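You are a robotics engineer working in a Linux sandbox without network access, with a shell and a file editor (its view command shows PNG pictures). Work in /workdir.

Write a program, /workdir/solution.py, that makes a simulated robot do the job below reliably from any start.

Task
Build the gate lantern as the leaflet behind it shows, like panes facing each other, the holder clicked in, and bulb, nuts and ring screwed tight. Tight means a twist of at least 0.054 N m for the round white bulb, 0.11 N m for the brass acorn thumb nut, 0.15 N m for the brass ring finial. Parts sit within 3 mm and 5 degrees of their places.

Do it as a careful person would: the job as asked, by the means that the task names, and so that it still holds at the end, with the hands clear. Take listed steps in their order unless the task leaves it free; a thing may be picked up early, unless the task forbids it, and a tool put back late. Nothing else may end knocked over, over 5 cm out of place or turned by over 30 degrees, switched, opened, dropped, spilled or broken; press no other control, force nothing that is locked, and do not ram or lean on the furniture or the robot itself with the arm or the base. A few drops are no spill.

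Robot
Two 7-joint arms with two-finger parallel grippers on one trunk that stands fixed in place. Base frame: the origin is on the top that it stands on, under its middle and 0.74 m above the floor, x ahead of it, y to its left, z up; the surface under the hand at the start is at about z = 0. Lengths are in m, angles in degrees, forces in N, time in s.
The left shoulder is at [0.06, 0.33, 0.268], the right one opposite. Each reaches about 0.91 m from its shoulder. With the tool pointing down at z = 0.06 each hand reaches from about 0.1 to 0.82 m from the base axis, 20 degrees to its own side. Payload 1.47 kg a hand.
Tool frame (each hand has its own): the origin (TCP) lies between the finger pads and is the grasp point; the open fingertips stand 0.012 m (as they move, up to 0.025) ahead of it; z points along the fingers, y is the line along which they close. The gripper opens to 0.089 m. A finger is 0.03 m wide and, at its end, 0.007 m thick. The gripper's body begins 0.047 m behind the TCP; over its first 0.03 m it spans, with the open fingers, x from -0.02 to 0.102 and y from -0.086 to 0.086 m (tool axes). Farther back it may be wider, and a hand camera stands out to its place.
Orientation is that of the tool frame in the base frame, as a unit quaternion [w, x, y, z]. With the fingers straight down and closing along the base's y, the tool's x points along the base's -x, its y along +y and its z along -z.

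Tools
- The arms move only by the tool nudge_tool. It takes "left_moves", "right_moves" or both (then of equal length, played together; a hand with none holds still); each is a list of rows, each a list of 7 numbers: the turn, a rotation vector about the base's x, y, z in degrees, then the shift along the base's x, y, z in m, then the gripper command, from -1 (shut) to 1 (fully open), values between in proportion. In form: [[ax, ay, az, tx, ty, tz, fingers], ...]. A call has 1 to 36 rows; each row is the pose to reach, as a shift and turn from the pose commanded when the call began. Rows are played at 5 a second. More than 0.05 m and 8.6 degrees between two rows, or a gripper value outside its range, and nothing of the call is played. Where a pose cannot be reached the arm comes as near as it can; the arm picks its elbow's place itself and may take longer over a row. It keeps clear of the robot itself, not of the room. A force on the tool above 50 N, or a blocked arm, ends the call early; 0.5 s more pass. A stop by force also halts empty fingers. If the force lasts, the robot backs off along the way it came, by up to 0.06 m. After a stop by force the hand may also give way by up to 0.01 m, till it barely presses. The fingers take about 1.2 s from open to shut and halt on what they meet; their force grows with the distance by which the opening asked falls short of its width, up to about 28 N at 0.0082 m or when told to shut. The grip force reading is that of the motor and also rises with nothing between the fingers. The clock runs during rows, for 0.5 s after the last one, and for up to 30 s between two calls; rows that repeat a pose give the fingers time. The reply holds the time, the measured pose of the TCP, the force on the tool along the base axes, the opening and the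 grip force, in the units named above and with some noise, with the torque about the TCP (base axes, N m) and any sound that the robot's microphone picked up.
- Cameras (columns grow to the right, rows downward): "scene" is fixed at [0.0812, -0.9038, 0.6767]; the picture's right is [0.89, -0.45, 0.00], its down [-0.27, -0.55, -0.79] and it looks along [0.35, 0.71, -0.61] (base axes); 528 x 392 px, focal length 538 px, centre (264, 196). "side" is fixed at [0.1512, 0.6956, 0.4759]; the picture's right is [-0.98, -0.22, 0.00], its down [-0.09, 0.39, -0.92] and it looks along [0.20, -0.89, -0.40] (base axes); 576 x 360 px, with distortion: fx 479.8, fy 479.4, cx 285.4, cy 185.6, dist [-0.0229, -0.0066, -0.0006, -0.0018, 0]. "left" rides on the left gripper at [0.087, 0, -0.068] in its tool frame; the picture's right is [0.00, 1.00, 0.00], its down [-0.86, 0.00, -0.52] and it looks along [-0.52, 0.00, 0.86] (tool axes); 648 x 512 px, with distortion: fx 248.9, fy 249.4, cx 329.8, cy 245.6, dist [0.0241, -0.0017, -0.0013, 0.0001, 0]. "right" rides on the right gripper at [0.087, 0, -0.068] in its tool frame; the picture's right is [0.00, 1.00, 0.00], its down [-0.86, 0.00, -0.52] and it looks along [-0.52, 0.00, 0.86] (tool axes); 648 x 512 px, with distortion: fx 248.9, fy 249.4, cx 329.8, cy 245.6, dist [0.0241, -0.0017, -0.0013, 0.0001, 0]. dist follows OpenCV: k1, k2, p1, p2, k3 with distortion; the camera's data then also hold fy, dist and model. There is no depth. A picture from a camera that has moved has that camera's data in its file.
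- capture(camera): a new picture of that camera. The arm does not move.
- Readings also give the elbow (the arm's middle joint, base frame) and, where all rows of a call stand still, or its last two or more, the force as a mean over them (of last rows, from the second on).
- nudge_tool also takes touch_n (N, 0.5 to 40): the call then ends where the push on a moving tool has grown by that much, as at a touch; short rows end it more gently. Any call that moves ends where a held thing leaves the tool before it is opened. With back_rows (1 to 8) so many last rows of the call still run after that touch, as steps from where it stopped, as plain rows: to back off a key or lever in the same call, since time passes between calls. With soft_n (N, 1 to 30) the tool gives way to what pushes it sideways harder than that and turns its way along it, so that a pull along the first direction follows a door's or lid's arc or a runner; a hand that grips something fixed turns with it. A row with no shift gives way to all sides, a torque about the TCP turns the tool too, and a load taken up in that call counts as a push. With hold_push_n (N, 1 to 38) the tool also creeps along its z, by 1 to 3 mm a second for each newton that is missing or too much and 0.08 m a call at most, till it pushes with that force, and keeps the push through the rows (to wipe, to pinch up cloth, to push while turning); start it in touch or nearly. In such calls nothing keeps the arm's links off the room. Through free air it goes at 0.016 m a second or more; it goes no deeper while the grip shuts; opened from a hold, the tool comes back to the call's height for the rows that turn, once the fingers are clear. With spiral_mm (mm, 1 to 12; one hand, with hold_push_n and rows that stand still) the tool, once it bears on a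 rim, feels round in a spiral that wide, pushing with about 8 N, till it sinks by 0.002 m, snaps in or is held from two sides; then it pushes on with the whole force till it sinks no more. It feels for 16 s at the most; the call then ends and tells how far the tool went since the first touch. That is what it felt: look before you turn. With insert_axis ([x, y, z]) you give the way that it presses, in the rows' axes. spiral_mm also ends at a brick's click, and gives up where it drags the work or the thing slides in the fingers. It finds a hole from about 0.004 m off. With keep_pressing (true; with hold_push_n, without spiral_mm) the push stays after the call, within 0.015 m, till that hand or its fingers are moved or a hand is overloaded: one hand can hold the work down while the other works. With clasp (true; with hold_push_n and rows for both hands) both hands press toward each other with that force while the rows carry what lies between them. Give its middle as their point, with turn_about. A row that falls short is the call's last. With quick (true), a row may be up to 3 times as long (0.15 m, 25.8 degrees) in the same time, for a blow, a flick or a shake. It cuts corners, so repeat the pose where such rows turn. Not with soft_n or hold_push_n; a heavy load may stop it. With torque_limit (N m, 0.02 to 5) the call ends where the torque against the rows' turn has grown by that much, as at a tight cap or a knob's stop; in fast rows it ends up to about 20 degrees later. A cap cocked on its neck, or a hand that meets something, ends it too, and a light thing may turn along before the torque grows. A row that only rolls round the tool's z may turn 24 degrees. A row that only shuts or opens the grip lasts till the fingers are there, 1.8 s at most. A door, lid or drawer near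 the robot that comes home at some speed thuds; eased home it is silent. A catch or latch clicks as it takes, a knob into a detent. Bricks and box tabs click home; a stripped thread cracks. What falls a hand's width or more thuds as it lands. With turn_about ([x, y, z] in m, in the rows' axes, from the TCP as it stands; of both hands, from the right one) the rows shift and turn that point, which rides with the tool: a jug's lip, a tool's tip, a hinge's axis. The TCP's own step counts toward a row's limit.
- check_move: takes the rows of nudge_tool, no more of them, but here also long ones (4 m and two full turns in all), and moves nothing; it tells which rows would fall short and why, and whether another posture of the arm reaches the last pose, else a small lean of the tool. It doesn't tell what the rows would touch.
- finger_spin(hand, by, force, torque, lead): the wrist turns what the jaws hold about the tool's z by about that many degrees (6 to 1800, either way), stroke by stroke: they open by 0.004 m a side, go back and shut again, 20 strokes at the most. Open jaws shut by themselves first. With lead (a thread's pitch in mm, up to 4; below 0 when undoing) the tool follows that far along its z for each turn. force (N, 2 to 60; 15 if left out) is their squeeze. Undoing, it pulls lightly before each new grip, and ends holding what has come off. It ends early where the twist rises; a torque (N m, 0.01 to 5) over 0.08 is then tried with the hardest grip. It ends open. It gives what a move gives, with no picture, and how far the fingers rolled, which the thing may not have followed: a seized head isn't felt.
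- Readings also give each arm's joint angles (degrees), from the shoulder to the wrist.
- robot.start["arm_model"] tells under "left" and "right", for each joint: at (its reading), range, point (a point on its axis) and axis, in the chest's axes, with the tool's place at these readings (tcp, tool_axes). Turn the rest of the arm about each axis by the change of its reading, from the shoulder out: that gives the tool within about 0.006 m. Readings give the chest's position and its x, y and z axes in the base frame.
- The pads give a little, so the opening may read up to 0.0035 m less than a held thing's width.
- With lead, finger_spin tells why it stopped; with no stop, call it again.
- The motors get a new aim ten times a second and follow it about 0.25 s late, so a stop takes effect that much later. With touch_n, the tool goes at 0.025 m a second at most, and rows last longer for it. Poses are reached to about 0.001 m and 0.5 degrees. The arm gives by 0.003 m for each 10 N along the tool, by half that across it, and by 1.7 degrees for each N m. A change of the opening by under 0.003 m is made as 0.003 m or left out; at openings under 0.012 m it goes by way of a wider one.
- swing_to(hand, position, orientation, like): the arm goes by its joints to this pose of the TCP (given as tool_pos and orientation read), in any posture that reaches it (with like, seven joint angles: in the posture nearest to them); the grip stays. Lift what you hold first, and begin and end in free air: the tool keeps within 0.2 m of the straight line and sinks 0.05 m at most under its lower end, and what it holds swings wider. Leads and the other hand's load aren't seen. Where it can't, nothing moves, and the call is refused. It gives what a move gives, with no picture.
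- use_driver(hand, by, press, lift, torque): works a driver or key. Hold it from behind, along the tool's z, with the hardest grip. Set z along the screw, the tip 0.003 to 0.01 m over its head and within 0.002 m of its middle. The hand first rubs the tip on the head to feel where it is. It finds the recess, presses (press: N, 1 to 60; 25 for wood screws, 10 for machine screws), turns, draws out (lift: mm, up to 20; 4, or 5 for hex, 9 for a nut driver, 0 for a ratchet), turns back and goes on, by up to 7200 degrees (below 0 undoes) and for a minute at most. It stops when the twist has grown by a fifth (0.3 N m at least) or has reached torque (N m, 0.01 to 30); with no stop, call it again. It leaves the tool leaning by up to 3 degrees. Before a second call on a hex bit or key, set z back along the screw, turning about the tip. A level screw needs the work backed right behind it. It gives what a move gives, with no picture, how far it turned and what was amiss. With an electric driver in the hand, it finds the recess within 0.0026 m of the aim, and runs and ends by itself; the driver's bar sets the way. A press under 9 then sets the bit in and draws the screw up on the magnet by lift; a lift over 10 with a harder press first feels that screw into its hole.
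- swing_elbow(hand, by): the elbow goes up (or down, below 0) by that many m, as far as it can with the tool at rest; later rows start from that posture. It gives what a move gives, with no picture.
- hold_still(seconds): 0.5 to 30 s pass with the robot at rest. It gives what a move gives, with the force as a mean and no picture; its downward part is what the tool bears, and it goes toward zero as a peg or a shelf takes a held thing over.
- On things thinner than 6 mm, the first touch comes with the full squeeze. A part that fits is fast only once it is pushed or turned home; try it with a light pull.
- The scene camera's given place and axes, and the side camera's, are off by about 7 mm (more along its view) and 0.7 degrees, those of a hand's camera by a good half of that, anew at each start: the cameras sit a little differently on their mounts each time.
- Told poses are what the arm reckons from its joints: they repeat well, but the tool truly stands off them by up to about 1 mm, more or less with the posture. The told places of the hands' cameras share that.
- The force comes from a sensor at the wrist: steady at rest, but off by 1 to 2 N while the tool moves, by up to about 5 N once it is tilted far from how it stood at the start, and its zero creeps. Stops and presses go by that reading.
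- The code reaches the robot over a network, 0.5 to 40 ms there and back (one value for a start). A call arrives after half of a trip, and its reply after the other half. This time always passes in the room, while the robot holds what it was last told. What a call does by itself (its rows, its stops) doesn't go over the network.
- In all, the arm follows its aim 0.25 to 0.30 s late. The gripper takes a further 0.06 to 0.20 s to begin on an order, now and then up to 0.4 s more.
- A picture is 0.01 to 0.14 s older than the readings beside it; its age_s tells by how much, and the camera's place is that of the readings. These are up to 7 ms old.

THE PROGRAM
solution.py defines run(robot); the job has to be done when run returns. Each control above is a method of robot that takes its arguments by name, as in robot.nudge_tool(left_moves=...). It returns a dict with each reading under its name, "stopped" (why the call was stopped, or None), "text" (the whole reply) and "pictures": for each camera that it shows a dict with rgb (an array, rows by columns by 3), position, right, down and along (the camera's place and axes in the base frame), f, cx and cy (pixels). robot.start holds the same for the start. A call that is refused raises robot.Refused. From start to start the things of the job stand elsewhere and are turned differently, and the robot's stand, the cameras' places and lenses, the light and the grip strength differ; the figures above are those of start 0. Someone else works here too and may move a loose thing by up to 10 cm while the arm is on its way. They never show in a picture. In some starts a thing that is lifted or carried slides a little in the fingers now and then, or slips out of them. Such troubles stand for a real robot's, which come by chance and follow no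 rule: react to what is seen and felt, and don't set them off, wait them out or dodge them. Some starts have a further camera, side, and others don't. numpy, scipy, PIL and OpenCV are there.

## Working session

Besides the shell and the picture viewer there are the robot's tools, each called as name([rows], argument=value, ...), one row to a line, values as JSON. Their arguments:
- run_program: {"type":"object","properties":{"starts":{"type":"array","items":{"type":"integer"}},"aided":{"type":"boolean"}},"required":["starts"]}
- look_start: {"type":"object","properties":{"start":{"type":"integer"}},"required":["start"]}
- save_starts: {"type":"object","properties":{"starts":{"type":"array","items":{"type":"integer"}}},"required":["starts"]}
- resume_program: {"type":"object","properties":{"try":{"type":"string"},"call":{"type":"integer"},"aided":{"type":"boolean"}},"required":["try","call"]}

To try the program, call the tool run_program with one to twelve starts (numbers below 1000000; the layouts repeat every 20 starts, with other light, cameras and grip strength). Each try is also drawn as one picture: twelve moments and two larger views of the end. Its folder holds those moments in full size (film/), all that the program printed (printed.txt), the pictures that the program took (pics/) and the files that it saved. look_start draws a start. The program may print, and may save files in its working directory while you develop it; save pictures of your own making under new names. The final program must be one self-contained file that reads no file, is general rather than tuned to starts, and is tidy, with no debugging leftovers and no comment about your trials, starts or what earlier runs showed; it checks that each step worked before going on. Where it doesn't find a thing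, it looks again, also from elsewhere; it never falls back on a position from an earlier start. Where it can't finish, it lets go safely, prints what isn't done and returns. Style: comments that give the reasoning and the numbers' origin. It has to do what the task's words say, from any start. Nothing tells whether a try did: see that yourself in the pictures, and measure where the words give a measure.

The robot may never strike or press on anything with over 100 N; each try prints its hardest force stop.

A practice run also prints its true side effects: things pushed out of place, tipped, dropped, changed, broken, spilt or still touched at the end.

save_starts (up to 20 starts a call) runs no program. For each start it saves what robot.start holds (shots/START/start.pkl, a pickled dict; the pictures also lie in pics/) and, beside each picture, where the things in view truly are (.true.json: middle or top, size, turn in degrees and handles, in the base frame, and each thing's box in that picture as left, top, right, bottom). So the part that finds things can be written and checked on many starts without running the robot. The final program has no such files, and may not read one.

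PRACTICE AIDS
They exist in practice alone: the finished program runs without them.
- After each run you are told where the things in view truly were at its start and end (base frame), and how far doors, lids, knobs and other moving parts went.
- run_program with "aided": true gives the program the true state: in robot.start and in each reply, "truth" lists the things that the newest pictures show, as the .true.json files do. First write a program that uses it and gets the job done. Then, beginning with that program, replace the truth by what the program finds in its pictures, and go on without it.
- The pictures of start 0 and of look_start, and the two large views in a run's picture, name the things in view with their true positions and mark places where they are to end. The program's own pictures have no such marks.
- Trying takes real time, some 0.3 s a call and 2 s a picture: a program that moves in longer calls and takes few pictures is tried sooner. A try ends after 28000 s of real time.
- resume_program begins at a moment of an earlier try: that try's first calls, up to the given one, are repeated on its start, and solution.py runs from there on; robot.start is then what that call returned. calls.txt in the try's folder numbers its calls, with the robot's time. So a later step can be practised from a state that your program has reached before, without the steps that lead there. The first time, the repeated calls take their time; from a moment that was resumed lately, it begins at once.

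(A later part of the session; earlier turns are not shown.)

```bash
cd /workdir; cat src/50_hand.py src/60_site.py
```

```text
# ---------------------------------------------------------------- one arm

class Trouble(Exception):
    """A step went wrong in a way that a fresh look and another attempt may mend."""


class Hand:
    """Rows count from the commanded pose, which is never told, so it is kept here as aim.
    Poses are those that the hand camera's place implies: they scatter less than the tool's readings."""

    def __init__(self, robot, name, hands):
        self.robot, self.name, self.hands = robot, name, hands
        self.side = 1 if name == 'left' else -1
        self.shoulder = np.array(robot.start['arm_model'][name]['point'][0][:2]) + robot.start['chest position'][:2]
        self.mount, self.wood, self.bias = np.eye(4), None, np.zeros(3)
        self.read(robot.start)
        self.aim, self.command = self.T, WIDEST
        self.load = None

    def read(self, reply):
        w, x, y, z = reply[self.name + '_orientation']
        self.T = pose(reply[self.name + '_tool_pos'] + self.bias, Rotation.from_quat([x, y, z, w]).as_matrix())
        self.force = np.array(reply[self.name + '_wrist_force'])
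        self.moment = np.array(reply[self.name + '_moment'])
        self.opening = reply[self.name + '_opening']
        self.elbow = reply[self.name + '_elbow'][2]

    def call(self, tool, **arguments):
        try:
            self.reply = getattr(self.robot, tool)(**arguments)
        except self.robot.Refused as refusal:
            raise Trouble(f'{tool} was refused: {refusal}')
        for hand in self.hands:
            hand.read(self.reply)
        return self.reply

    @property
    def p(self):
        return self.T[:3, 3]

    def azimuth(self, p):
        return heading(p[:2] - self.shoulder)

    def roll(self, T):
        """The wrist's turn from the middle of its range, where the camera points away from the shoulder."""
        return wrap(lean_and_facing(T[:3, :3])[1] - self.azimuth(T[:3, 3]))

    def strain(self, T):
        """0 for an easy pose; over 1 near the end of the wrist's turn (150 degrees) or of the reach: the wrist gets
        0.69 m from the shoulder, and, with the elbow folded, within 0.15 m of it only at a height of 0.3 m.
        With the camera towards the trunk, it has to stay 35 mm farther out."""
        wrist, roll = T[:3, 3] - 0.215 * T[:3, 2], self.roll(T)
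        out, least = np.linalg.norm(wrist[:2] - self.shoulder), 0.21 + 0.035 * ramp(roll * self.side, 30, 90)
        return max((roll / 150) ** 4, (out / 0.69) ** 16, (least / (out + 0.62 * (wrist[2] - 0.215))) ** 12)

    def rows(self, poses):
        fingers = float(np.clip(2 * self.command / WIDEST - 1, -1, 1))
        return [[*map(float, rotvec(T[:3, :3] @ self.aim[:3, :3].T)), *map(float, T[:3, 3] - self.aim[:3, 3]), fingers]
                for T in poses]

    def play(self, poses, **options):
        """Run through the poses; returns why that stopped early, or None."""
        for k in range(0, len(poses), 36):
            part = poses[k:k + 36]
            reply = self.call('nudge_tool', **{self.name + '_moves': self.rows(part)}, **options)
            self.aim = self.T if reply['stopped'] else part[-1]
            self.check_load()
            if reply['stopped']:
                return reply['stopped']
        return None

    def check_load(self):
        load = self.load
        if load and self.opening < max(load.grip.width - 4.5 * MM, 0.4 * load.grip.width):
            self.load = None
            raise Trouble(f'the {load.kind.name} slipped out of the fingers')

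    def line(self, start, goal, step=0.045):
        """Poses from start to goal; the wrist turns the way that keeps it inside its range."""
        (lean0, _), (lean1, _) = lean_and_facing(start[:3, :3]), lean_and_facing(goal[:3, :3])
        p0, p1, roll0, roll1 = start[:3, 3], goal[:3, 3], self.roll(start), self.roll(goal)
        if abs(wrap(roll1 - roll0)) < 30:
            roll1 = roll0 + wrap(roll1 - roll0)
        spin = roll1 - roll0 + wrap(self.azimuth(p1) - self.azimuth(p0))
        n = int(np.ceil(max(np.linalg.norm(p1 - p0) / step, (abs(spin) + np.linalg.norm(lean1 - lean0)) / 8, 1)))
        return [pose(p0 + s * (p1 - p0), turn(lean0 + s * (lean1 - lean0), 1) @ down(self.azimuth(p0) + roll0 + s * spin))
                for s in np.arange(1, n + 1) / n]

    def go(self, *goals, step=0.045):
        """Move through free air, and make sure that the hand got there. It lags, so corners are given twice."""
        poses = []
        for goal in goals:
            poses += poses[-1:] + self.line(poses[-1] if poses else self.aim, goal, step)
        stop = self.play(poses)
        off = goals[-1] @ inv(self.T)
        if stop or np.linalg.norm(self.p - goals[-1][:3, 3]) > 4 * MM or np.linalg.norm(rotvec(off[:3, :3])) > 2:
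            self.aim = self.T
            raise Trouble(f'the {self.name} hand did not get to {goals[-1][:3, 3].round(3)}: {stop}')

    def feel(self, *legs, touch=4.0):
        """Move by legs of (goal, step for each row) till something is touched; True if so."""
        poses = []
        for goal, step in legs:
            poses += self.line(poses[-1] if poses else self.aim, goal, step)
        return self.play(poses, touch_n=touch) is not None

    def press(self, line, most=30):
        """Push down along the vertical through a pose, some 3 N more at each step, till a catch is heard.
        The arm's give also carries the tool sideways and tips it, so each step takes that back."""
        zero, clicked = self.force[2], False
        for _ in range(20):
            error = (line[:3, 3] - self.p) * [1, 1, 0]
            self.play([pose(self.aim[:3, 3] + error - 2 * MM * Z, line[:3, :3] @ self.T[:3, :3].T @ self.aim[:3, :3])])
            pushed_home, clicked = clicked, clicked or 'snap' in self.reply['text'] or 'click' in self.reply['text']
            if pushed_home or self.force[2] - zero > most:
                break
        self.play([raised(line, self.p[2] - line[2, 3])] * 2)
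        return clicked

    def lift_elbow(self):
        """Left to itself the elbow sinks from its top height of 0.56 m, till the forearm meets the trunk."""
        if self.elbow < 0.45:
            self.call('swing_elbow', hand=self.name, by=0.56 - self.elbow)
            self.check_load()

    def wait(self, T):
        """Come to rest at this pose."""
        self.play([T] * 3)

    def fingers(self, opening):
        self.command = opening
        self.play([self.aim])

    def squeeze(self, width):
        """The fingers give their whole force when asked for 9 mm less than the width."""
        self.fingers(width - 9 * MM if width > 22 * MM else 0)

    def look(self):
        view = View(self.robot.capture(camera=self.name)['pictures'][self.name], self.mount, self.opening)
        view.wood = self.wood
        self.bias = self.bias + view.tool[:3, 3] - self.p
        self.aim = self.T = view.tool
        return view


# ---------------------------------------------------------------- what stands where

class Seat:
    """A part's place on the base (mm). At entry above it the part first meets its guide; at caught it is on it.
    window is how far off it may be there and still go on; centre names a part with play that it sits on."""

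    def __init__(self, kind, x, y, z, entry, caught, yaw=0, window=(1, 1), centre=None):
        self.kind, self.T, self.centre = kind, pose(np.array([x, y, z]) * MM, turn(Z, yaw)), centre
        self.entry, self.caught, self.window = entry * MM, caught * MM, np.array(window) * MM


HOME = 2.2 * MM         # parts that are home are seen within 1 mm of their height; the task allows 3 mm
CORNERS = [(ROD, ROD), (ROD, -ROD), (-ROD, -ROD), (-ROD, ROD)]
FRAME_TOP = DECK + 95 + 6
# In the leaflet's order.
SEATS = [Seat(HOLDER, 0, 0, DECK, 14, 10.5),
         Seat(REFLECTOR, 0, 0, DECK, 45, 8, window=(1.5, 1.5)),
         Seat(BULB, 0, 0, DECK + 27, 18, 11),
         *(Seat(POST, x, y, DECK, 110, 105) for x, y in CORNERS),
         *(Seat(AMBER, 0, y, DECK + 6, 89, 85, 90, (0.9, 0.55)) for y in (ROD, -ROD)),
         *(Seat(OPAL, x, 0, DECK + 6, 89, 85, 0, (0.9, 0.55)) for x in (ROD, -ROD)),
         Seat(FRAME, 0, 0, FRAME_TOP - 6, 15, 11),
         *(Seat(NUT, x, y, FRAME_TOP, 9, 7.9) for x, y in CORNERS),
         Seat(ROOF, 0, 0, FRAME_TOP - 6, 6.7, 3, window=(1.2, 1.2), centre=FRAME),
         Seat(DISC, 0, 0, FRAME_TOP + 46, 17, 12, centre=ROOF),
         Seat(RING, 0, 0, FRAME_TOP + 57.3, 7.5, 7, centre=ROOF)]


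class Thread:
    """Pitch (mm) and turns; the twists (N m) that mean seated and tight; the degrees a row and those of the last turn."""

    def __init__(self, pitch, turns, seated, tight, pace, last):
        self.pitch, self.length = pitch * MM, turns * pitch * MM
        self.seated, self.tight, self.pace, self.last = seated, tight, pace, last


THREADS = {BULB: Thread(2.7, 3, 0.05, 0.054, 2, 4), NUT: Thread(0.8, 6, 0.07, 0.11, 3, 120), RING: Thread(0.8, 6, 0.08, 0.15, 1.5, 6)}

# Large and plain things come first: their footprints are then barred to the others.
SEARCH_ORDER = (FRAME, ROOF, POST, DISC, AMBER, BULB, OPAL, HOLDER, REFLECTOR, RING, NUT)
# What carries a part at the start stays behind: a rack, two blocks, a peg.
CARRIERS = {AMBER: box(-9, 9, -32, 32, 0, 22), OPAL: box(-9, 9, -32, 32, 0, 22),
            POST: lathe([(2, 0), (2, 35), (0, 35)], 8), FRAME: box(-17, 17, 37, 56, -16, 0) + box(-17, 17, -56, -37, -16, 0),
            DISC: lathe([(3, -10), (3, 14), (0, 14)]) + lathe([(14, -10), (14, 0), (0, 0)])}


class Site:
    def __init__(self, survey, base_pose):
        self.filled, self.loose = {}, []
        self.board, self.half = survey.board()
        self.lantern = Thing(BASE, base_pose)
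        # The leaflet leans back from 15 mm behind the board, 0.56 m for each m of height.
        z, y = np.meshgrid(np.arange(0, 0.27, 0.008), np.arange(-self.half[1], self.half[1], 0.008))
        self.fixtures = apply(self.board, np.c_[self.half[0] + 0.015 + 0.56 * z.ravel(), y.ravel(), z.ravel() - BOARD])
        self.grid = survey.grid
        self.plugs = survey.vote('vivid', 6 * MM) > 0.4

    def beyond_board(self, points):
        """How far each point lies outside the board's edges, across its depth and its length."""
        return np.abs(apply(inv(self.board), points)[..., :2]) - self.half

    def ground(self, near):
        """Points on what lies flat round a place: the bare top, the board, and leads' plugs, as high as the board."""
        close = np.abs(self.grid - near[:2]).max(2) < 55 * MM
        points = np.c_[self.grid[close], np.zeros(close.sum())]
        pins = ndimage.binary_dilation(self.plugs, iterations=4)       # bare metal, 8 mm long and 8 mm up
        points[:, 2] = np.where((self.beyond_board(points).max(1) < 1 * MM) | self.plugs[close], BOARD, pins[close] * 8 * MM)
        return points

    def obstacles(self, near, but=None):
        points = np.concatenate([self.fixtures, self.lantern.skin] + [t.skin for t in self.loose if t is not but])
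        return points[np.linalg.norm(points[:, :2] - near[:2], axis=1) < 0.22]

    @property
    def top(self):
        return self.lantern.skin[:, 2].max()

    def wanted(self, kind):
        return sum(seat.kind is kind and seat not in self.filled for seat in SEATS)

    def find_lantern(self, survey):
        """The base is loose too. It looks the same every quarter turn, so the least turn is taken."""
        lantern = self.lantern
        for guess in [lantern] + pick_out(survey.find(BASE)):
            yaw = heading(lantern.T[:3, 0])
            T = pose(guess.T[:3, 3], turn(Z, yaw + wrap(heading(guess.T[:3, 0]) - yaw, 90)))
            seen = refine(Thing(lantern.kind, T), best_views(survey.views, guess), 6, (-4, -2, 0, 2, 4))
            if seen.merit > LIKE:
                lantern.T = seen.T
                return
        raise Trouble('the base is not in sight')

    def on_guide(self, views):
        """The best match for the next part anywhere on its guide, or on top of it."""
        seat = next(seat for seat in SEATS if seat not in self.filled)
        kind, home, blockers = seat.kind, self.lantern.T @ self.place(seat), [self.lantern.mesh]
        yaws = np.arange(0, 180, 10) if kind is RING else (-8, -4, 0, 4, 8) if kind.period else (0,)
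        heights = np.r_[np.arange(0, min(seat.entry, 20 * MM), 2 * MM), seat.entry - 1 * MM]
        tries = [raised(home, height) @ pose(R=turn(Z, yaw)) for height in heights for yaw in yaws]
        shifts = patch(8, 1)
        scores = np.array([likeness(kind.mesh, T, views, shifts, blockers) for T in tries])
        i, j = np.unravel_index(scores.argmax(), scores.shape)
        T = shifted(tries[i], shifts[j])
        T = fit(kind.mesh, T, views, T, (2, 2, 2, 2, 2, 4 if kind.period else 0.01), blockers, reaches=(3, 2, 1.5, 1.5))
        thing = Thing(kind, T, likeness(kind.mesh, T, views, blockers=blockers)[0])
        print('  on guide', kind.name, ((T - home)[:3, 3] / MM).round(1), round(apart(T, home), 1), round(thing.merit, 2))
        return [thing] if thing.merit > LIKE else []

    def take_stock(self, survey, rivals=(), upset=False):
        """Find all parts that are not yet built in. At first they are on the board, or the finial just beside it.
        After trouble they may have fallen over; and what is not on the board is sought on the bare top."""
        flat = np.dstack([survey.grid, np.zeros(survey.grid.shape[:2])])
        leaflet = apply(inv(self.board), flat)[..., 0] > self.half[0] + 15 * MM
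        off_board = self.beyond_board(flat).max(-1)
        self.loose = []
        for kind in filter(self.wanted, SEARCH_ORDER):
            count, others, rests = self.wanted(kind), [self.lantern] + self.loose, kind.rests + upset * kind.falls
            matches = survey.find(kind, count, others, leaflet | (off_board > (50 if kind is RING else 10 * upset) * MM), rests)
            matches += [thing for thing in rivals if thing.kind is kind]
            if len(pick_out(matches, count)) < count:
                lower = sorted({(tilt, -BOARD / MM) for tilt, _ in rests})
                matches += pick_out(survey.find(kind, count, others, leaflet | (off_board < 0), lower), count - len(pick_out(matches, count)))
            self.loose += pick_out(matches, count)
        print('  stock', [(t.kind.name[:4], float(round(t.merit, 2)), *([] if t.upright else ['lying'])) for t in self.loose])

    def height_over(self, seat, thing):
        """How far up the seat's guide the thing is; infinite if it is not on it."""
        T = inv(self.lantern.T @ self.place(seat)) @ thing.T
        askew = max(angle_between(T[:3, 2], Z), 0 if thing.kind in THREADS or not thing.kind.period
                    else abs(wrap(heading(T[:3, 0]), thing.kind.period)))
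        return T[2, 3] if np.linalg.norm(T[:2, 3]) < 2.6 * MM and askew < (8 if thing.kind in THREADS else 4) else np.inf

    def part_for(self, seat):
        """One that is on the lantern already, else a well seen one near the robot."""
        things = [thing for thing in self.loose if thing.kind is seat.kind]
        if not things:
            raise Trouble(f'no {seat.kind.name} is in sight')
        return max(things, key=lambda thing: (np.linalg.norm((thing.T - self.lantern.T)[:2, 3]) < 0.08,
                                              min(thing.merit, 0.5) - 0.1 * thing.middle[0]))

    def note_carriers(self, survey):
        stands = pick_out(survey.find(STAND, 1, [self.lantern] + [t for t in self.loose if t.kind is not BULB]))
        carriers = [apply(pose(t.T[:3, 3], turn(Z, wrap(heading(t.T[:3, 0]), t.kind.period or 360))), CARRIERS[t.kind].skin())
                    for t in self.loose if t.kind in CARRIERS]
        self.fixtures = np.concatenate([self.fixtures, *(stand.skin for stand in stands), *carriers])

    def free_spots(self, size, near):
        """Places on the board for a thing of this radius, first near ones with room for the fingers.
        The gripper's body is wider, and needs 30 mm more from what is tall."""
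        places = apply(self.board, patch(400, 10))
        places = places[self.beyond_board(places).max(1) < -size - 5 * MM]
        points = np.concatenate([self.fixtures, self.lantern.skin] + [t.skin for t in self.loose])
        low, tall = (cKDTree(p[:, :2]).query(places[:, :2])[0] for p in (points, points[points[:, 2] > 0.06]))
        room = np.minimum(np.minimum(low, tall - 0.03), size + 0.035)
        return places[np.argsort(0.05 * np.linalg.norm(places - near, axis=1) - room)]

    def place(self, seat):
        """The seat's pose on the base, shifted with the part that it sits on."""
        return shifted(seat.T, sum((T[:3, 3] * [1, 1, 0] for other, T in self.filled.items() if other.kind is seat.centre), 0))

    def fill(self, seat, T):
        """Add the part to the lantern's model, level and home, but shifted and turned as in this pose on the base."""
        self.filled[seat] = T = pose([*T[:2, 3], seat.T[2, 3]], turn(Z, heading(T[:3, 0])))
        self.lantern = Thing(self.lantern.kind.joined(seat.kind, T), self.lantern.T)
```

```bash
cd /workdir; sed -n 1,290p src/70_builder.py
```

```text
# ---------------------------------------------------------------- the work

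STROKE = 145       # the wrist turns this far to either side while screwing; its joint ends at 175 degrees


class Load:
    """A part in a hand: its pose in the tool's frame, and the pose in which it can be put back.
    Once it is on its guide, it is safer let go of than pulled off."""

    def __init__(self, kind, grip, home):
        self.kind, self.grip, self.T, self.home = kind, grip, inv(grip.tool), home
        self.stood = home is not None and Thing(kind, home).upright
        self.on_guide = False


class Builder:
    def __init__(self, robot):
        self.hands = []
        self.hands += [Hand(robot, name, self.hands) for name in ('right', 'left')]
        self.site, self.misses = None, []

    def other(self, hand):
        return self.hands[hand is self.hands[0]]

    # ---- getting about

    def travel(self, hand, goal):
        """Up, over everything on the board, and down. Empty fingers leave and come along their own length."""
        top = self.site.top if self.site else BOARD + ROD_TOP * MM
        points = gripper_points(0.03)
        if hand.load:
            points = np.r_[points, apply(hand.load.T, hand.load.kind.skin)]
        level = top + max(-(points @ T[2, :3]).min() for T in (hand.aim, goal)) + 25 * MM
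        along_tool = [T[2, 2] < -0.8 and not hand.load for T in (hand.aim, goal)]
        hand.go(*[backed(T, (T[2, 3] - level) / T[2, 2]) if along else raised(T, level - T[2, 3])
                  for T, along in zip((hand.aim, goal), along_tool) if T[2, 3] < level - 2 * MM], goal)
        hand.lift_elbow()

    def park(self, hand):
        rest = pose([0.3, 0.47 * hand.side, 0.3], down(0))
        if np.linalg.norm(hand.p - rest[:3, 3]) > 0.02:
            self.travel(hand, rest)

    # ---- looking

    def overview(self, hand):
        """Pictures of this hand's half of the work top; the camera looks down and back under the hand."""
        self.park(self.other(hand))
        hand.command, views = WIDEST, []
        for x, y, facing in ((0.4, 0.4, 0), (0.3, 0.28, -90), (0.4, 0.22, 0), (0.45, 0.12, -90), (0.4, 0.02, 0)):
            self.travel(hand, pose([x, y * hand.side, 0.26], down(facing * hand.side)))
            views.append(hand.look())
        return views

    def look_round(self, hand, lantern):
        """Pictures of the lantern from four sides."""
        self.park(self.other(hand))
        centre, views = np.r_[lantern.T[:2, 3], lantern.skin[:, 2].max() + 0.05], []
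        for roll in (-135, -45, 45, 135):
            self.travel(hand, pose(centre, down(hand.azimuth(centre) + roll)))
            views.append(hand.look())
        return views

    def get_bearings(self):
        """Look over the work top, find the base, learn from it how the cameras sit, then find the parts."""
        views = {hand: self.overview(hand) for hand in self.hands}
        for hand, own in views.items():
            hand.wood = wood_colour(own)
            for view in own:
                view.wood = hand.wood
        # Till the cameras' mounts are known, outlines fit less well.
        base = next(iter(pick_out(Survey(sum(views.values(), [])).find(BASE), least=LIKE / 2)), None)
        if not base:
            raise Trouble('the base is not in sight')
        for hand, own in reversed(views.items()):
            own += self.look_round(hand, base)
            hand.mount, error = calibrate(own[-4:], base)
            print(hand.name, 'mount', (hand.mount[:3, 3] / MM).round(2), rotvec(hand.mount[:3, :3]).round(2), error, base.merit)
            for view in own:
                view.remount(hand.mount)
            base = refine(base, own[-4:], 10)
            if base.merit < LIKE:
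                raise Trouble('the pictures of the base disagree')
        survey = Survey(sum(views.values(), []))
        self.site = Site(survey, pose(base.T[:3, 3], turn(Z, wrap(heading(base.T[:3, 0]), 90))))
        self.site.take_stock(survey)
        self.site.note_carriers(survey)

    def sight_lantern(self, view, blockers=()):
        """The base is loose, and each arm errs in its own way: so it is found anew in the picture at hand."""
        lantern = self.site.lantern
        shifts = patch(3, 0.75)
        T = pose([*lantern.T[:2, 3], BOARD], turn(Z, heading(lantern.T[:3, 0])))
        T = shifted(T, shifts[likeness(lantern.kind.mesh, T, [view], shifts, blockers).argmax()])
        T = fit(lantern.kind.mesh, T, [view], raised(T, 0.06), (2, 2, 0.4, 0.06, 0.06, 1.5), blockers, reaches=(3, 2, 1.5, 1.5))
        merit = likeness(lantern.kind.mesh, T, [view], blockers=blockers)[0]
        print('  lantern', (T[:3, 3] / MM).round(2), rotvec(T[:3, :3]).round(2), round(merit, 2))
        if merit < LIKE:
            raise Trouble('the base is not where it was')
        lantern.T = T

    def sight_load(self, hand, view):
        """Between the pads a part can slide; and unless it stood when taken, it may be pitched about their line. One picture
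        tells little along its line of sight, so a slide is looked for only along the fingers, and must fit clearly better."""
        load, pads = hand.load, view.tool @ pose(Z * 0.015)
        mesh, spread = load.kind.mesh, (1, 0.3, 0.4, 0.3, 0.7, 0.5 if load.kind.period else 0.01)
        slides = np.outer(np.arange(-4, 13) * MM, pads[:3, 2])
        pitches = np.arange(1) if load.stood else np.arange(-12, 13, 2)
        turned = [moved(view.tool @ load.T, np.r_[0, 0, 0, 0, pitch, 0], pads) for pitch in pitches]
        scores = np.array([likeness(mesh, T, [view], slides, held_in=view) for T in turned]) - 0.004 * np.abs(pitches)[:, None]
        i, j = np.unravel_index(scores.argmax(), scores.shape)
        fits = [fit(mesh, T, [view], pads, spread, held_in=view) for T in (view.tool @ load.T, shifted(turned[i], slides[j]))]
        merits = [likeness(mesh, T, [view], held_in=view)[0] for T in fits]
        T = fits[int(merits[1] > merits[0] + 0.05)]
        change = inv(view.tool) @ T @ inv(load.T)
        print('  load', ((inv(view.tool) @ T - load.T)[:3, 3] / MM).round(2), rotvec(change[:3, :3]).round(2), np.round(merits, 2), pitches[i], j - 4)
        load.T = inv(view.tool) @ T

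    # ---- taking a part

    def options(self, thing, grips):
        """Hands and grips, first those with the most room round the fingers and the easiest pose. The hand on the
        part's side of the lantern has the first choice, and a hand that is already in place keeps to its plan."""
        around, ground = self.site.obstacles(thing.middle, but=thing), self.site.ground(thing.middle)
        own = self.hands[int(thing.middle[1] > self.site.lantern.T[1, 3])]
        options = []
        for grip in grips:
            tool = thing.T @ grip.tool
            below = min(clearance(tool, grip, ground), 3 * MM)
            room = below and min(clearance(tool, grip, around), ROOMY)
            for hand in self.hands:
                if min(below, room) > 0.4 * MM and hand.strain(tool) < 1:
                    ready = np.linalg.norm(hand.p - tool[:3, 3]) < 0.1 and apart(hand.T, tool) < 6
                    ease = 3 * (hand is own) + 1.5 * ready - 4 * hand.strain(tool) - 3 * self.missed(tool)
                    options.append((room + 1.5 * below + grip.merit + ease * MM, hand, grip))
                    grip.note = round(room / MM, 1), round(below / MM, 1), round(hand.strain(tool), 2)
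        return [option[1:] for option in sorted(options, key=lambda option: -option[0])]

    def choose(self, thing):
        kind = thing.kind
        if thing.upright:
            proper = iter(self.options(thing, fitting_grips(kind, (0, -8, 8, -16, 16, -24, 24))))
        elif kind is NUT:
            proper = iter(self.options(thing, righting_grips(thing)))
        else:
            proper = (option for option in self.options(thing, passing_grips(thing)) if any(taking_over(kind, option[1])))
        option = next(proper, None) or next(iter(self.options(thing, makeshift_grips(thing))), None)
        if not option:
            raise Trouble(f'there is no way to take hold of the {kind.name}')
        hand, grip = option
        print('  grip', hand.name, *grip.note, 'makeshift' * grip.makeshift, round(hand.roll(thing.T @ grip.tool)), round((grip.opening - grip.width) / MM), (grip.tool[:3, 3] / MM).round(1), (thing.T @ grip.tool)[:3, 2].round(2), grip.tool[:3, 0].round(2))
        return option

    @contextmanager
    def trying(self, tool):
        """A grasp that ends in trouble stays on the list of misses."""
        self.misses.append(tool)
        yield
        self.misses.pop()

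    def missed(self, tool):
        """How often a grasp like this one has come to nothing."""
        return sum(np.linalg.norm(T[:3, 3] - tool[:3, 3]) < 4 * MM and apart(T, tool) < 10 for T in self.misses)

    def close_in(self, thing):
        """Hover over the part and find it anew from there; returns the hand and grip, planned on that picture."""
        kind, looked = thing.kind, []
        for _ in range(4):
            hand, grip = self.choose(thing)
            hover = backed(thing.T @ grip.tool, grip.reach(kind) + 12 * MM)
            if hand in looked and apart(hand.T, hover) < 20 and np.linalg.norm(hand.p - hover[:3, 3]) < 25 * MM:
                return hand, grip
            self.park(self.other(hand))
            wider = Grip(grip.tool, grip.opening, min(0.02, max(0.06 - grip.opening, 0)))      # for a free view
            roomy = clearance(hover, wider, self.site.obstacles(thing.middle, but=thing)) > 4 * MM
            hand.command = wider.opening if roomy else grip.opening
            with self.trying(thing.T @ grip.tool):
                self.travel(hand, hover)
            yaws = (-4, -2, 0, 2, 4) if kind.period or not thing.upright else (0,)
            seen = refine(thing, [hand.look()], 5, yaws, [self.site.lantern.mesh])
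            print('  seen', ((seen.T - thing.T)[:3, 3] / MM).round(1), rotvec(seen.T[:3, :3] @ thing.T[:3, :3].T).round(1), round(seen.merit, 2))
            if seen.merit < LIKE:
                raise Trouble(f'the {kind.name} is not where it was')
            thing.T, looked = seen.T, [hand]
        raise Trouble(f'the pictures of the {kind.name} disagree')

    def take_hold(self, thing):
        hand, grip = self.close_in(thing)
        goal = thing.T @ grip.tool
        hover = backed(goal, grip.reach(thing.kind) + 10 * MM)
        hand.command = grip.opening
        with self.trying(goal):
            hand.go(hover, hover)
            if hand.feel((goal, 5 * MM)) or np.linalg.norm(hand.p - goal[:3, 3]) > 3 * MM:
                raise Trouble(f'the fingers did not get round the {thing.kind.name}')
            self.close_on(hand, Load(thing.kind, grip, thing.T))
        self.site.loose.remove(thing)
        return hand

    def close_on(self, hand, load, slack=1.5 * MM):
        hand.squeeze(load.grip.width)
        if not max(load.grip.width - 4 * MM, 1 * MM) < hand.opening < load.grip.width + slack:
            raise Trouble(f'the fingers did not close on the {load.kind.name}')
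        hand.load = load

    def fetch(self, thing):
        """Returns the hand that holds the part the way that it is to be put in."""
        kind, bore_to_beat = thing.kind, WIDE_BORE
        for _ in range(5):
            hand = self.take_hold(thing)
            hand.go(raised(hand.aim, 0.03), step=0.008)
            if hand.load.grip.makeshift:
                # What lies across the line from the shoulder can be taken either way round.
                roll, across = hand.roll(hand.T), hand.azimuth(hand.p) + 90 - heading(thing.T[:3, 2])
                yaw = 0 if thing.upright else wrap(roll + across, 180) - roll
                thing = self.set_down(hand, self.open_place(hand, moved(thing.T, np.r_[0, 0, 0, 0, 0, yaw], pose(thing.middle))))
            elif thing.upright:
                return hand
            elif kind is NUT:
                # Let go of 33 degrees off upright, it rights itself; it would topple from about 48.
                leaning = pose(hand.p, down(hand.azimuth(hand.p)) @ turn(Y, 90 - 33))
                thing = self.set_down(hand, self.open_place(hand, leaning @ hand.load.T))
                thing.T = pose([*thing.middle[:2], BOARD])
            else:
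                grip, T, view = self.offer(hand)
                # A lying holder's ends differ only in their bores, which are best told apart face on.
                if kind is HOLDER: print('  mouth', mouth(view, T), bore_to_beat)
                if kind is not HOLDER or mouth(view, T) > bore_to_beat:
                    return self.take_over(hand, grip, T)
                bore_to_beat = mouth(view, T)
                self.withdraw(self.other(hand))
                thing = self.set_down(hand, self.open_place(hand, thing.T))
                thing.T = thing.T @ pose(Z * kind.height, turn(Y, 180))
        raise Trouble(f'the {kind.name} cannot be taken the right way')

    def open_place(self, hand, T):
        """A pose for the part in hand like T, as seen from the shoulder, but on a free spot of the board in easy reach."""
        load, thing = hand.load, Thing(hand.load.kind, T)
        lowest = np.r_[thing.middle[:2], thing.skin[:, 2].min()]
        for spot in self.site.free_spots(np.linalg.norm((thing.skin - lowest)[:, :2], axis=1).max(), lowest):
            place = pose(spot, turn(Z, hand.azimuth(spot) - hand.azimuth(lowest))) @ shifted(T, -lowest)
            tool = place @ inv(load.T)
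            if (hand.strain(tool) < 1 and hand.strain(pose(spot, down(hand.azimuth(spot)))) < 0.3
                    and clearance(tool, load.grip, self.site.obstacles(spot)) > ROOMY):
                return place
        raise Trouble(f'there is no room to put the {load.kind.name} down')

    def set_down(self, hand, T):
        goal, thing = T @ inv(hand.load.T), Thing(hand.load.kind, T)
        self.travel(hand, raised(goal, 0.035))
        hand.feel((raised(goal, 12 * MM), 5 * MM), (raised(goal, -8 * MM), 1.5 * MM), touch=3)
        self.let_go(hand)
        self.site.loose.append(thing)
        return thing

    def offer(self, giver):
        """The two tools meet in an upright V, each from its own side. Returns the other hand's grip, and the part's
        pose as that hand sees it, with the picture."""
        taker, load = self.other(giver), giver.load
        kind = load.kind
        ways = load.grip.tool[:3, 2], -Z
        across, under = unit(ways[0] - ways[1]), unit(ways[0] + ways[1])
        R = np.array([-giver.side * Y, -Z, giver.side * X]).T @ np.array([across, under, np.cross(across, under)])
        place = pose([0.36, 0, self.site.top + 0.11], R)
        self.travel(giver, place @ load.grip.tool)
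        self.sight_load(giver, giver.look())
        grip = max(taking_over(kind, load.grip), key=lambda o: o[1] + o[0].merit - 4 * MM * taker.strain(place @ o[0].tool))[0]
        over = grip.reach(kind) + 12 * MM
        taker.command = min(grip.opening + 0.02, 0.06)
        taker.go(backed(place @ grip.tool, over + 0.08), backed(place @ grip.tool, over))
        view, fingers = taker.look(), [gripper_mesh(giver.opening).at(giver.T)]
        T, shifts = giver.T @ load.T, patch(4, 1) @ place[:3, :3].T
        T = shifted(T, shifts[likeness(kind.mesh, T, [view], shifts, fingers).argmax()])
        T = fit(kind.mesh, T, [view], giver.T @ pose(Z * 0.015), (1.5, 1.5, 1.5, 5 if kind.period else 0.5, 5, 0.5), fingers)
        print('  offered', ((T - giver.T @ load.T)[:3, 3] / MM).round(1), rotvec(giver.T[:3, :3].T @ T[:3, :3] @ load.T[:3, :3].T).round(1), likeness(kind.mesh, T, [view], blockers=fingers))
        return grip, T, view

    def take_over(self, giver, grip, T):
        taker, load = self.other(giver), giver.load
        taker.command = grip.opening
        taker.go(*[backed(T @ grip.tool, grip.reach(load.kind) + 12 * MM)] * 2)
        if taker.feel((T @ grip.tool, 5 * MM)):
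            raise Trouble(f'the fingers met something by the {load.kind.name}')
        self.close_on(taker, Load(load.kind, grip, None), slack=4 * MM)      # the part may sit askew till the giver lets go
        giver.load = None
        giver.fingers(load.grip.opening)
        self.withdraw(giver)
        return taker
```

```bash
cd /workdir; sed -n 291,560p src/70_builder.py; cat dev/harness.py dev/r3.py dev/build.py
```

```text
    def withdraw(self, hand):
        hand.go(backed(hand.aim, 0.03), step=0.01)
        hand.go(backed(hand.aim, 0.07))
        self.park(hand)

    # ---- putting it in

    def facing_for(self, hand, seat):
        """The seat's pose, turned in one of the ways that come to the same, with room for the gripper.
        A thread begins with the wrist wound back as far as it goes."""
        load, points = hand.load, self.site.obstacles(self.site.lantern.T[:3, 3])
        options = []
        for yaw in range(0, 360, 5 if load.kind in THREADS else load.kind.period or 15):
            T = self.site.place(seat) @ pose(R=turn(Z, yaw))
            tool = self.site.lantern.T @ T @ inv(load.T)
            if load.kind in THREADS:
                options.append((-abs(hand.roll(tool) - STROKE), T))
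            else:
                options.append((min(clearance(tool, load.grip, points), ROOMY) - 4 * MM * hand.strain(tool), T))
        print('  place score', round(max(o[0] for o in options) / MM, 1))
        return max(options, key=lambda option: option[0])[1]

    def line_up(self, hand, seat):
        """Bring the part just over its guide; returns its place on the base and the tool's pose with it seated."""
        place = self.facing_for(hand, seat)
        clear = (25 if seat.kind in PANES else 12) * MM
        self.travel(hand, raised(self.site.lantern.T @ place @ inv(hand.load.T), seat.entry + clear))
        for _ in range(3):
            view = hand.look()
            self.sight_load(hand, view)
            self.sight_lantern(view, [hand.load.kind.mesh.at(view.tool @ hand.load.T)])
            goal = self.site.lantern.T @ place @ inv(hand.load.T)
            error = np.linalg.norm(goal[:2, 3] - hand.p[:2])
            hand.go(raised(goal, seat.entry + 5 * MM), step=0.01)
            if error < 1.5 * MM:
                break
        return place, goal

    def peck(self, hand, seat, goal):
        """Peck for the way onto the guide; returns the seated pose, shifted to the line that went in, or None.
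        Sliding about under pressure would drag and twist the loose parts, so the hand lifts between tries.
        Each miss makes the places round it less likely, and the next try goes to the likeliest left."""
        places = patch(4, 0.25)
        belief = (1 + ((places[:, :2] / (1.6 * MM, 1 * MM)) ** 2).sum(1)) ** -2
        axes = down(lean_and_facing(goal[:3, :3])[1])

        def catches(place):
            """The chance that a try at this place goes in, for each place where the guide may be."""
            return np.exp(-(((places - place)[:, :2] / seat.window) ** 2).sum(1) ** 2)

        for attempt in range(20):
            line = shifted(goal, axes @ max(places, key=lambda place: catches(place) @ belief))
            if attempt:
                hand.go(raised(hand.aim, 3 * MM), raised(line, hand.aim[2, 3] + 3 * MM - line[2, 3]))
            hand.feel((raised(line, seat.caught - 3 * MM), 1 * MM if seat.entry - seat.caught < 0.01 else 2.5 * MM), touch=3)
            here = axes.T @ (hand.p - goal[:3, 3]) * [1, 1, 0]
            print('  peck', (here[:2] / MM).round(1), 'short', round((hand.p[2] - goal[2, 3]) / MM, 1), 'entry', seat.entry / MM)
            if hand.p[2] - goal[2, 3] < seat.caught:
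                return shifted(goal, axes @ here)
            if hand.p[2] - goal[2, 3] > seat.entry + 2.5 * MM:      # too early a touch: the part has slid in the fingers
                break
            belief *= 1 - 0.85 * catches(here)
        return None

    def thread_on(self, hand, seat):
        """Get the part onto its guide and, unless it has a thread, down it; returns its place on the base and the
        tool's pose with it seated. A slide in the fingers can leave the hand 12 mm short; more is a jam."""
        for _ in range(3):
            place, goal = self.line_up(hand, seat)
            line = self.peck(hand, seat, goal)
            if line is not None and (seat.kind in THREADS or self.slide_home(hand, line) < 13 * MM):
                hand.load.on_guide = True
                return place, line
            hand.go(raised(hand.aim, max(goal[2, 3] + seat.entry - hand.p[2], 0) + 10 * MM), step=0.005)
        raise Trouble(f'the {seat.kind.name} finds no way in')

    def slide_home(self, hand, line):
        """Along the guide till the part stops, easing off sideways where it binds; returns how far short that is."""
        short = hand.p[2] - line[2, 3]
        for _ in range(4):
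            legs = [(raised(line, 8 * MM), 5 * MM)] if short > 12 * MM else []
            hand.feel(*legs, (raised(line, -6 * MM), 1.5 * MM), touch=6)
            before, short = short, hand.p[2] - line[2, 3]
            print('  short', round(short / MM, 1), hand.force, hand.moment, ((hand.p - line[:3, 3]) / MM).round(1))
            if short < 1.5 * MM or before - short < 0.7 * MM:
                break
            line = shifted(line, hand.force * [1, 1, 0] * 0.15 * MM)        # the arm gives 0.15 mm for each N
        return short

    def stroke(self, hand, foot, angle, step, sink=0.0, **limit):
        """Turn the part about its own axis and follow the thread down; returns how far, and what stopped it."""
        pitch, facing = THREADS[hand.load.kind].pitch, heading(hand.T[:3, 0])
        angles = np.arange(step, max(min(angle, hand.roll(hand.T) + STROKE), step) + 0.1, step)
        stop = hand.play([raised(foot @ pose(R=turn(Z, -a)) @ inv(foot) @ hand.aim, -sink * min(a / 60, 1) - pitch * a / 360)
                          for a in angles], **limit)
        turned = (facing - heading(hand.T[:3, 0]) + 20) % 360 - 20
        print('  stroke', round(turned), step, limit, round(((hand.T @ hand.load.T)[2, 3] - foot[2, 3]) / MM, 1), hand.force, hand.moment, bool(stop))
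        return turned, stop

    def screw_down(self, hand, foot, counted):
        """Stroke by stroke till the twist rises. The hand stops 0.3 s late, so it goes slowly where the seat may be
        near: in the last third of a turn if the turns were counted from the thread's start, else all the way."""
        thread = THREADS[hand.load.kind]
        height = (hand.T @ hand.load.T)[2, 3] - foot[2, 3]
        left = 360 * (thread.length if counted else height) / thread.pitch
        if counted or height > thread.length - 2 * MM:
            if hand.roll(hand.T) < 0:
                self.regrip(hand, raised(foot, height))
            # A growing push draws the part to the middle of its countersink, where the thread takes it.
            left -= self.stroke(hand, foot, 2 * STROKE, 8, sink=max(height - thread.length, 0 if counted else 1 * MM) + 1 * MM)[0]
        while left > -900:
            if hand.roll(hand.T) < 40 - STROKE or angle_between(hand.T[:3, 2], -Z) > 2.5:
                self.regrip(hand, raised(foot, max(left, 0) / 360 * thread.pitch))
            far = counted and left > 130
            turned, stop = self.stroke(hand, foot, left - 90 if far else 360, 16 if far else 6, torque_limit=thread.seated)
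            left -= max(turned, 10)
            if stop and (left < 130 or not counted):
                print('  seated with', round(left), 'left')
                return
        raise Trouble(f'the {hand.load.kind.name} does not come to its seat')

    def tighten(self, hand, foot):
        """A slow turn must meet a fifth more than the twist asked for. The stop at that twist pulls the part back a
        little, so a last turn follows that nothing stops."""
        thread = THREADS[hand.load.kind]
        for _ in range(4):
            if hand.roll(hand.T) < 60 + thread.last - STROKE:
                self.regrip(hand, foot)
            hand.wait(hand.T)
            stop = self.stroke(hand, foot, 60, thread.pace, torque_limit=1.2 * thread.tight)[1]
            self.stroke(hand, foot, thread.last, 2 * thread.pace)
            if stop:
                return
        raise Trouble(f'the {hand.load.kind.name} does not come tight')

    def regrip(self, hand, T):
        """Open, roll the wrist back on the axis of the part at T and take hold again. Rolls may be 24 degrees a row."""
        load, hand.load = hand.load, None
        load.grip = grip = load.grip.straight
        load.T = inv(grip.tool)
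        tool = pose(T[:3, 3] + Z * grip.tool[2, 3], down(lean_and_facing(hand.T[:3, :3])[1]))
        back = STROKE - hand.roll(tool)
        back -= back % (load.kind.period or 1)
        hand.command = (2 * RING.radius if load.kind is RING else grip.width) + 9 * MM
        rolls = [tool @ pose(R=turn(Z, -a)) for a in np.linspace(0, back, int(back / 23.5) + 2)]
        if hand.play([hand.aim] + hand.line(hand.aim, tool) + rolls[1:]):
            raise Trouble(f'the fingers met something by the {load.kind.name}')
        self.close_on(hand, load, slack=3 * MM)

    def let_go(self, hand):
        opening, hand.load = hand.load.grip.opening, None
        hand.fingers(opening)
        hand.go(raised(hand.aim, 0.03), step=0.01)

    def confirm(self, hand, seat, place):
        """See that the part is in its place, and add it to the lantern's model as it sits there."""
        kind, lantern = seat.kind, self.site.lantern
        hand.command = max(hand.command, 0.05)
        if kind in PANES:       # as it was held, the camera sees it edge on
            hand.go(raised(hand.aim, 0.02), raised(hand.aim, 0.02) @ pose(R=turn(Z, np.copysign(64, hand.roll(hand.aim)))))
        else:
            hand.fingers(hand.command)
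        view = hand.look()
        self.sight_lantern(view, [kind.mesh.at(lantern.T @ place)])
        T, heights = lantern.T @ place, np.outer(np.arange(0, 9) * MM, Z)
        T = shifted(T, heights[likeness(kind.mesh, T, [view], heights, [lantern.mesh]).argmax()])
        T = fit(kind.mesh, T, [view], T, (1, 1, 0.7, 0.2, 0.2, 2 if kind.period else 0.01), [lantern.mesh], reaches=(3, 2, 1.5, 1.5))
        thing = Thing(kind, T, likeness(kind.mesh, T, [view], blockers=[lantern.mesh])[0])
        print('  CONFIRM', kind.name, ((inv(lantern.T) @ T - seat.T)[:3, 3] / MM).round(1), round(apart(inv(lantern.T) @ T, place), 1), round(thing.merit, 2))
        if thing.merit < LIKE or self.site.height_over(seat, thing) > HOME:
            raise Trouble(f'the {kind.name} is not seen in its place')
        self.site.fill(seat, inv(lantern.T) @ T)

    def fit_part(self, seat):
        site, kind = self.site, seat.kind
        thing = site.part_for(seat)
        height = site.height_over(seat, thing)      # after trouble it may be on its guide already
        if kind not in THREADS and height < HOME:
            site.loose.remove(thing)
            return site.fill(seat, inv(site.lantern.T) @ thing.T)
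        half_on = kind in THREADS and height < seat.caught
        if half_on:
            hand = self.take_hold(thing)
            hand.load.on_guide = True
            foot = raised(thing.T, -height)
            place, line = inv(site.lantern.T) @ foot, foot @ inv(hand.load.T)
        else:
            hand = self.fetch(thing)
            place, line = self.thread_on(hand, seat)
        if kind in THREADS:
            foot = pose((line @ hand.load.T)[:3, 3])
            self.screw_down(hand, foot, counted=not half_on)
            self.tighten(hand, foot)
        if kind is HOLDER and not hand.press(line):
            raise Trouble('the lamp holder does not click')
        place = place @ pose(R=turn(Z, heading(hand.T[:3, 0]) - heading(line[:3, 0])))
        self.let_go(hand)
        self.confirm(hand, seat, place)

    # ---- when something goes wrong

    def put_back(self, hand):
        """Where it came from; but what stood on a peg, or came from the other hand, is stood on the board."""
        load, home = hand.load, hand.load.home
        hand.go(raised(hand.aim, 0.02), step=0.005)
        if home is None or load.kind in (POST, DISC) and load.stood:
            home = self.open_place(hand, pose(hand.p, turn(Z, heading((down(0) @ load.T[:3, :3])[:, 0]))) if home is None else home)
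        self.set_down(hand, home)

    def clear_hands(self):
        """Empty hands back off first: one may be round the part that the other holds."""
        for hand in sorted(self.hands, key=lambda hand: hand.load is not None):
            hand.aim = hand.T
            if hand.load and hand.load.on_guide:
                self.let_go(hand)
            elif hand.load:
                self.put_back(hand)
            elif hand.p[2] < 0.29:
                hand.fingers(min(max(hand.command, hand.opening + 8 * MM, 14 * MM), WIDEST))
                hand.play(hand.line(hand.aim, backed(hand.aim, 0.03), 0.01))
            self.park(hand)

    def look_again(self):
        site = self.site
        views = [view for hand in self.hands for view in self.overview(hand)]
        site.find_lantern(Survey(views))
        hand = min(self.hands, key=lambda hand: hand.strain(pose(site.lantern.T[:3, 3], down(0))))
        close = self.look_round(hand, site.lantern)
        site.lantern.T = refine(site.lantern, close, 3).T
        site.take_stock(Survey(views + close), site.on_guide(close), upset=True)

    def persist(self, step, *arguments):
        """Try a step; after trouble, clear the hands, see how things stand now, and try again."""
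        for attempt in range(7):
            try:
                if attempt:
                    self.clear_hands()
                    if self.site:
                        self.look_again()
                return step(*arguments)
            except Trouble as trouble:
                print(f'Trouble: {trouble}.')
        raise Trouble('seven attempts at one step failed')


def run(robot):
    builder = Builder(robot)
    try:
        builder.persist(builder.get_bearings)
        for seat in SEATS:
            builder.persist(builder.fit_part, seat)
        print('The lantern is built.')
    except Trouble as trouble:
        done = builder.site.filled if builder.site else ()
        print(f'Giving up, as {trouble}. Not fitted:', ', '.join(seat.kind.name for seat in SEATS if seat not in done))
    try:
        builder.clear_hands()
    except Trouble as trouble:
        print(f'The hands could not be cleared: {trouble}.')
import pickle, os, time, traceback, sys
class Proxy:
    def __init__(s,robot,n=0): s.r=robot; s.start=robot.start; s.Refused=robot.Refused; s.n=n; s.verbose=True
    def __getattr__(s,name):
        if name.startswith('__'): raise AttributeError(name)
        def f(**kw):
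            s.n+=1
            rep=getattr(s.r,name)(**kw)
            if name=='capture': print(f'   [{s.n}] capture {kw["camera"]}'); return rep
            if name=='check_move': print(f'   [{s.n}] check',rep['text'][:300].replace('\n',' ')); return rep
            h=kw.get('hand') or ('left' if 'left_moves' in kw else 'right')
            opts={k:v for k,v in kw.items() if not k.endswith('moves') and k!='hand'}
            rows=kw.get(h+'_moves'); known=('time','left_','right_','chest')
            extra=' '.join(l for l in rep['text'].split('\n') if l.strip() and not l.startswith(known) and 'joints allow' not in l)
            extra=extra.replace("the force on the tool changed by as much as was asked; the commanded pose now lies on the row's line, as far along as the tool got",'TOUCH').replace(' (left hand)','').replace(' (right hand)','')
            print(f'   [{s.n}] t={rep["time"]:.1f} {name[:5]} {h[0]} {len(rows) if rows else ""} {opts or ""} p={(np.array(rep[h+"_tool_pos"])*1000).round(1).tolist()} F={rep[h+"_wrist_force"]} Mz={rep[h+"_moment"][2]} w={rep[h+"_opening"]*1000:.1f}/{rep[h+"_grasp_force"]} j={np.round(rep[h+"_joint angles"]).astype(int).tolist()} ez={rep[h+"_elbow"][2]:.2f} {extra[:400]}')
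            if 'truth' in rep and BUILDER: watch(BUILDER[0],rep,h)
            return rep
        return f
BUILDER=[]; LAST={}
KEY={'lamp holder':'holder','reflector':'reflector','bulb':'white bulb','post':'post','amber pane':'amber','opal pane':'opal','top frame':'frame','nut':'nut','roof':'roof','rain disc':'disc','ring finial':'finial'}
def watch(b,rep,h):
    hand=[x for x in b.hands if x.name==h][0]; L=hand.load
    if 'DROP' in LAST and LAST['DROP'][0]>0:
        LAST['DROP'][0]-=1; tr=[t for t in rep['truth'] if KEY[LAST['DROP'][1]] in t['name']]
        if LAST['DROP'][0]%6==0: print('    FELL',[(t['centre'],t['yaw'],t['tilt']) for t in tr])
    if not L: LAST.pop(h,None); return
    w,x,y,z=rep[h+'_orientation']; T=pose(rep[h+'_tool_pos']+hand.bias,Rotation.from_quat([x,y,z,w]).as_matrix())
    tr=[t for t in rep['truth'] if KEY[L.kind.name] in t['name']]
    if 'left the tool' in rep['text']: LAST['DROP']=[19,L.kind.name]; print('Trouble-DROP',L.kind.name,'tool',T[:3,3].round(3),'foot z',round((T@L.T)[2,3],3))
    if not tr: return
    mid=apply(T@L.T,L.kind.middle); t=min(tr,key=lambda t:np.linalg.norm(t['centre']-mid))
    if np.linalg.norm(t['centre']-mid)>0.03: return
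    off=apply(inv(T),t['centre'])/MM; tilt=t['tilt']-angle_between((T@L.T)[:3,2],Z)
    if h in LAST and LAST[h][0] is L and (abs(off-LAST[h][1])>(4.5,4.5,2)).any() and not L.on_guide+(L.kind in THREADS)==2: print('Trouble-SLIDE',L.kind.name,(off-LAST[h][1]).round(1),'tilt',t['tilt'],'foot z',round((T@L.T)[2,3],3))
    LAST[h]=(L,off)
KINDS={k.name:k for k in list(globals().values()) if isinstance(k,Kind)}
def save_state(b,robot,tag):
    s=b.site
    st=dict(v=2,n=robot.n,hands=[dict(mount=h.mount,wood=h.wood,bias=h.bias,aim=h.aim,command=h.command,load=h.load and (h.load.kind.name,h.load.grip.__dict__,h.load.T,h.load.home)) for h in b.hands],
      site=dict(board=s.board,half=s.half,fixtures=s.fixtures.astype(np.float32),plugs=np.packbits(s.plugs),shape=s.plugs.shape,T=s.lantern.T,loose=[(t.kind.name,t.T) for t in s.loose],filled=[(SEATS.index(q),T) for q,T in s.filled.items()]))
    pickle.dump(st,open(f'state_{tag}.pkl','wb')); print(f'STATE {tag} at call {robot.n}')
def load_state(b,st):
    for h,d in zip(b.hands,st['hands']):
        h.mount,h.wood,h.bias,h.aim,h.command=d['mount'],d['wood'],d['bias'],d['aim'],d['command']; h.read(h.robot.start)
        if d['load']:
            g=Grip(np.eye(4),0.01); g.__dict__.update(d['load'][1]); g.straight=g; h.load=Load(KINDS[d['load'][0]],g,(d['load']+(None,))[3]); h.load.T=d['load'][2]
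    d=st['site']; s=b.site=Site.__new__(Site); s.board,s.half,s.fixtures=d['board'],d['half'],d['fixtures']
    s.plugs=np.unpackbits(d['plugs'])[:d['shape'][0]*d['shape'][1]].reshape(d['shape'])>0; s.grid=Survey([]).grid
    s.lantern=Thing(BASE,d['T']); s.filled={}; s.loose=[Thing(KINDS[k],T) for k,T in d['loose']]
    Q=np.eye(4) if 'v' in st else pose(R=turn(Z,90))
    for t in s.loose: t.T=t.T@Q if t.kind in PANES else t.T
    for i,T in d['filled']: s.fill(SEATS[i],T@Q if SEATS[i].kind in PANES else T)
_look=Hand.look
def look(self):
    aim,p=self.aim,self.p; v=_look(self)
    if 0: print('      cam-aim',((v.tool-aim)[:3,3]*1000).round(2),rotvec(v.tool[:3,:3]@aim[:3,:3].T).round(2),'bias',(self.bias*1000).round(2))
    LOOKS.append(dict(n=self.robot.n,hand=self.name,mount=self.mount,opening=self.opening,wood=self.wood,load=self.load and (self.load.kind.name,self.load.T)))
    pickle.dump(LOOKS,open('looks.pkl','wb'))
    return v
Hand.look=look; LOOKS=[]
def begin(robot):
    robot=Proxy(robot,STATE['n'] if STATE else 0); b=Builder(robot); BUILDER.append(b)
    if STATE: load_state(b,STATE)
    return robot,b

def instrument(b,robot):
    _fit,_fetch=b.fit_part,b.fetch
    def fit_part(seat):
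        i=SEATS.index(seat); save_state(b,robot,f'{i}_{robot.n}'); print('== SEAT',i,seat.kind.name); return _fit(seat)
    b.fit_part=fit_part
_run=run
_print=print; _LOG=open('log.txt','w',buffering=1)
def print(*a,**k):
    _print(*a,**k,file=_LOG)
    if a and isinstance(a[0],str) and a[0].startswith(('Trouble','GIVE','The ','Giving')): _print(*a,**k)
def run(robot):
    robot,b=begin(robot); instrument(b,robot)
    try:
        if not STATE: b.persist(b.get_bearings)
        for seat in SEATS:
            if seat not in b.site.filled: b.persist(b.fit_part,seat)
        print('The lantern is built.')
    except Trouble as t: print('GIVE UP',t)
    b.clear_hands()
"""build.py [dev_run.py [state.pkl]]"""
import glob,sys,base64,zlib
src=''.join(open(f).read() for f in sorted(glob.glob('/workdir/src/*.py')))
if len(sys.argv)>1:
    src+='\n\n'+open('/workdir/dev/harness.py').read()
    if len(sys.argv)>2: src+='\nimport base64,zlib\nSTATE=pickle.loads(zlib.decompress(base64.b64decode(%r)))\n'%base64.b64encode(zlib.compress(open(sys.argv[2],'rb').read()))
    else: src+='\nSTATE=None\n'
    src+=open(sys.argv[1]).read()
open('/workdir/solution.py','w').write(src)
compile(src,'solution.py','exec')
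```

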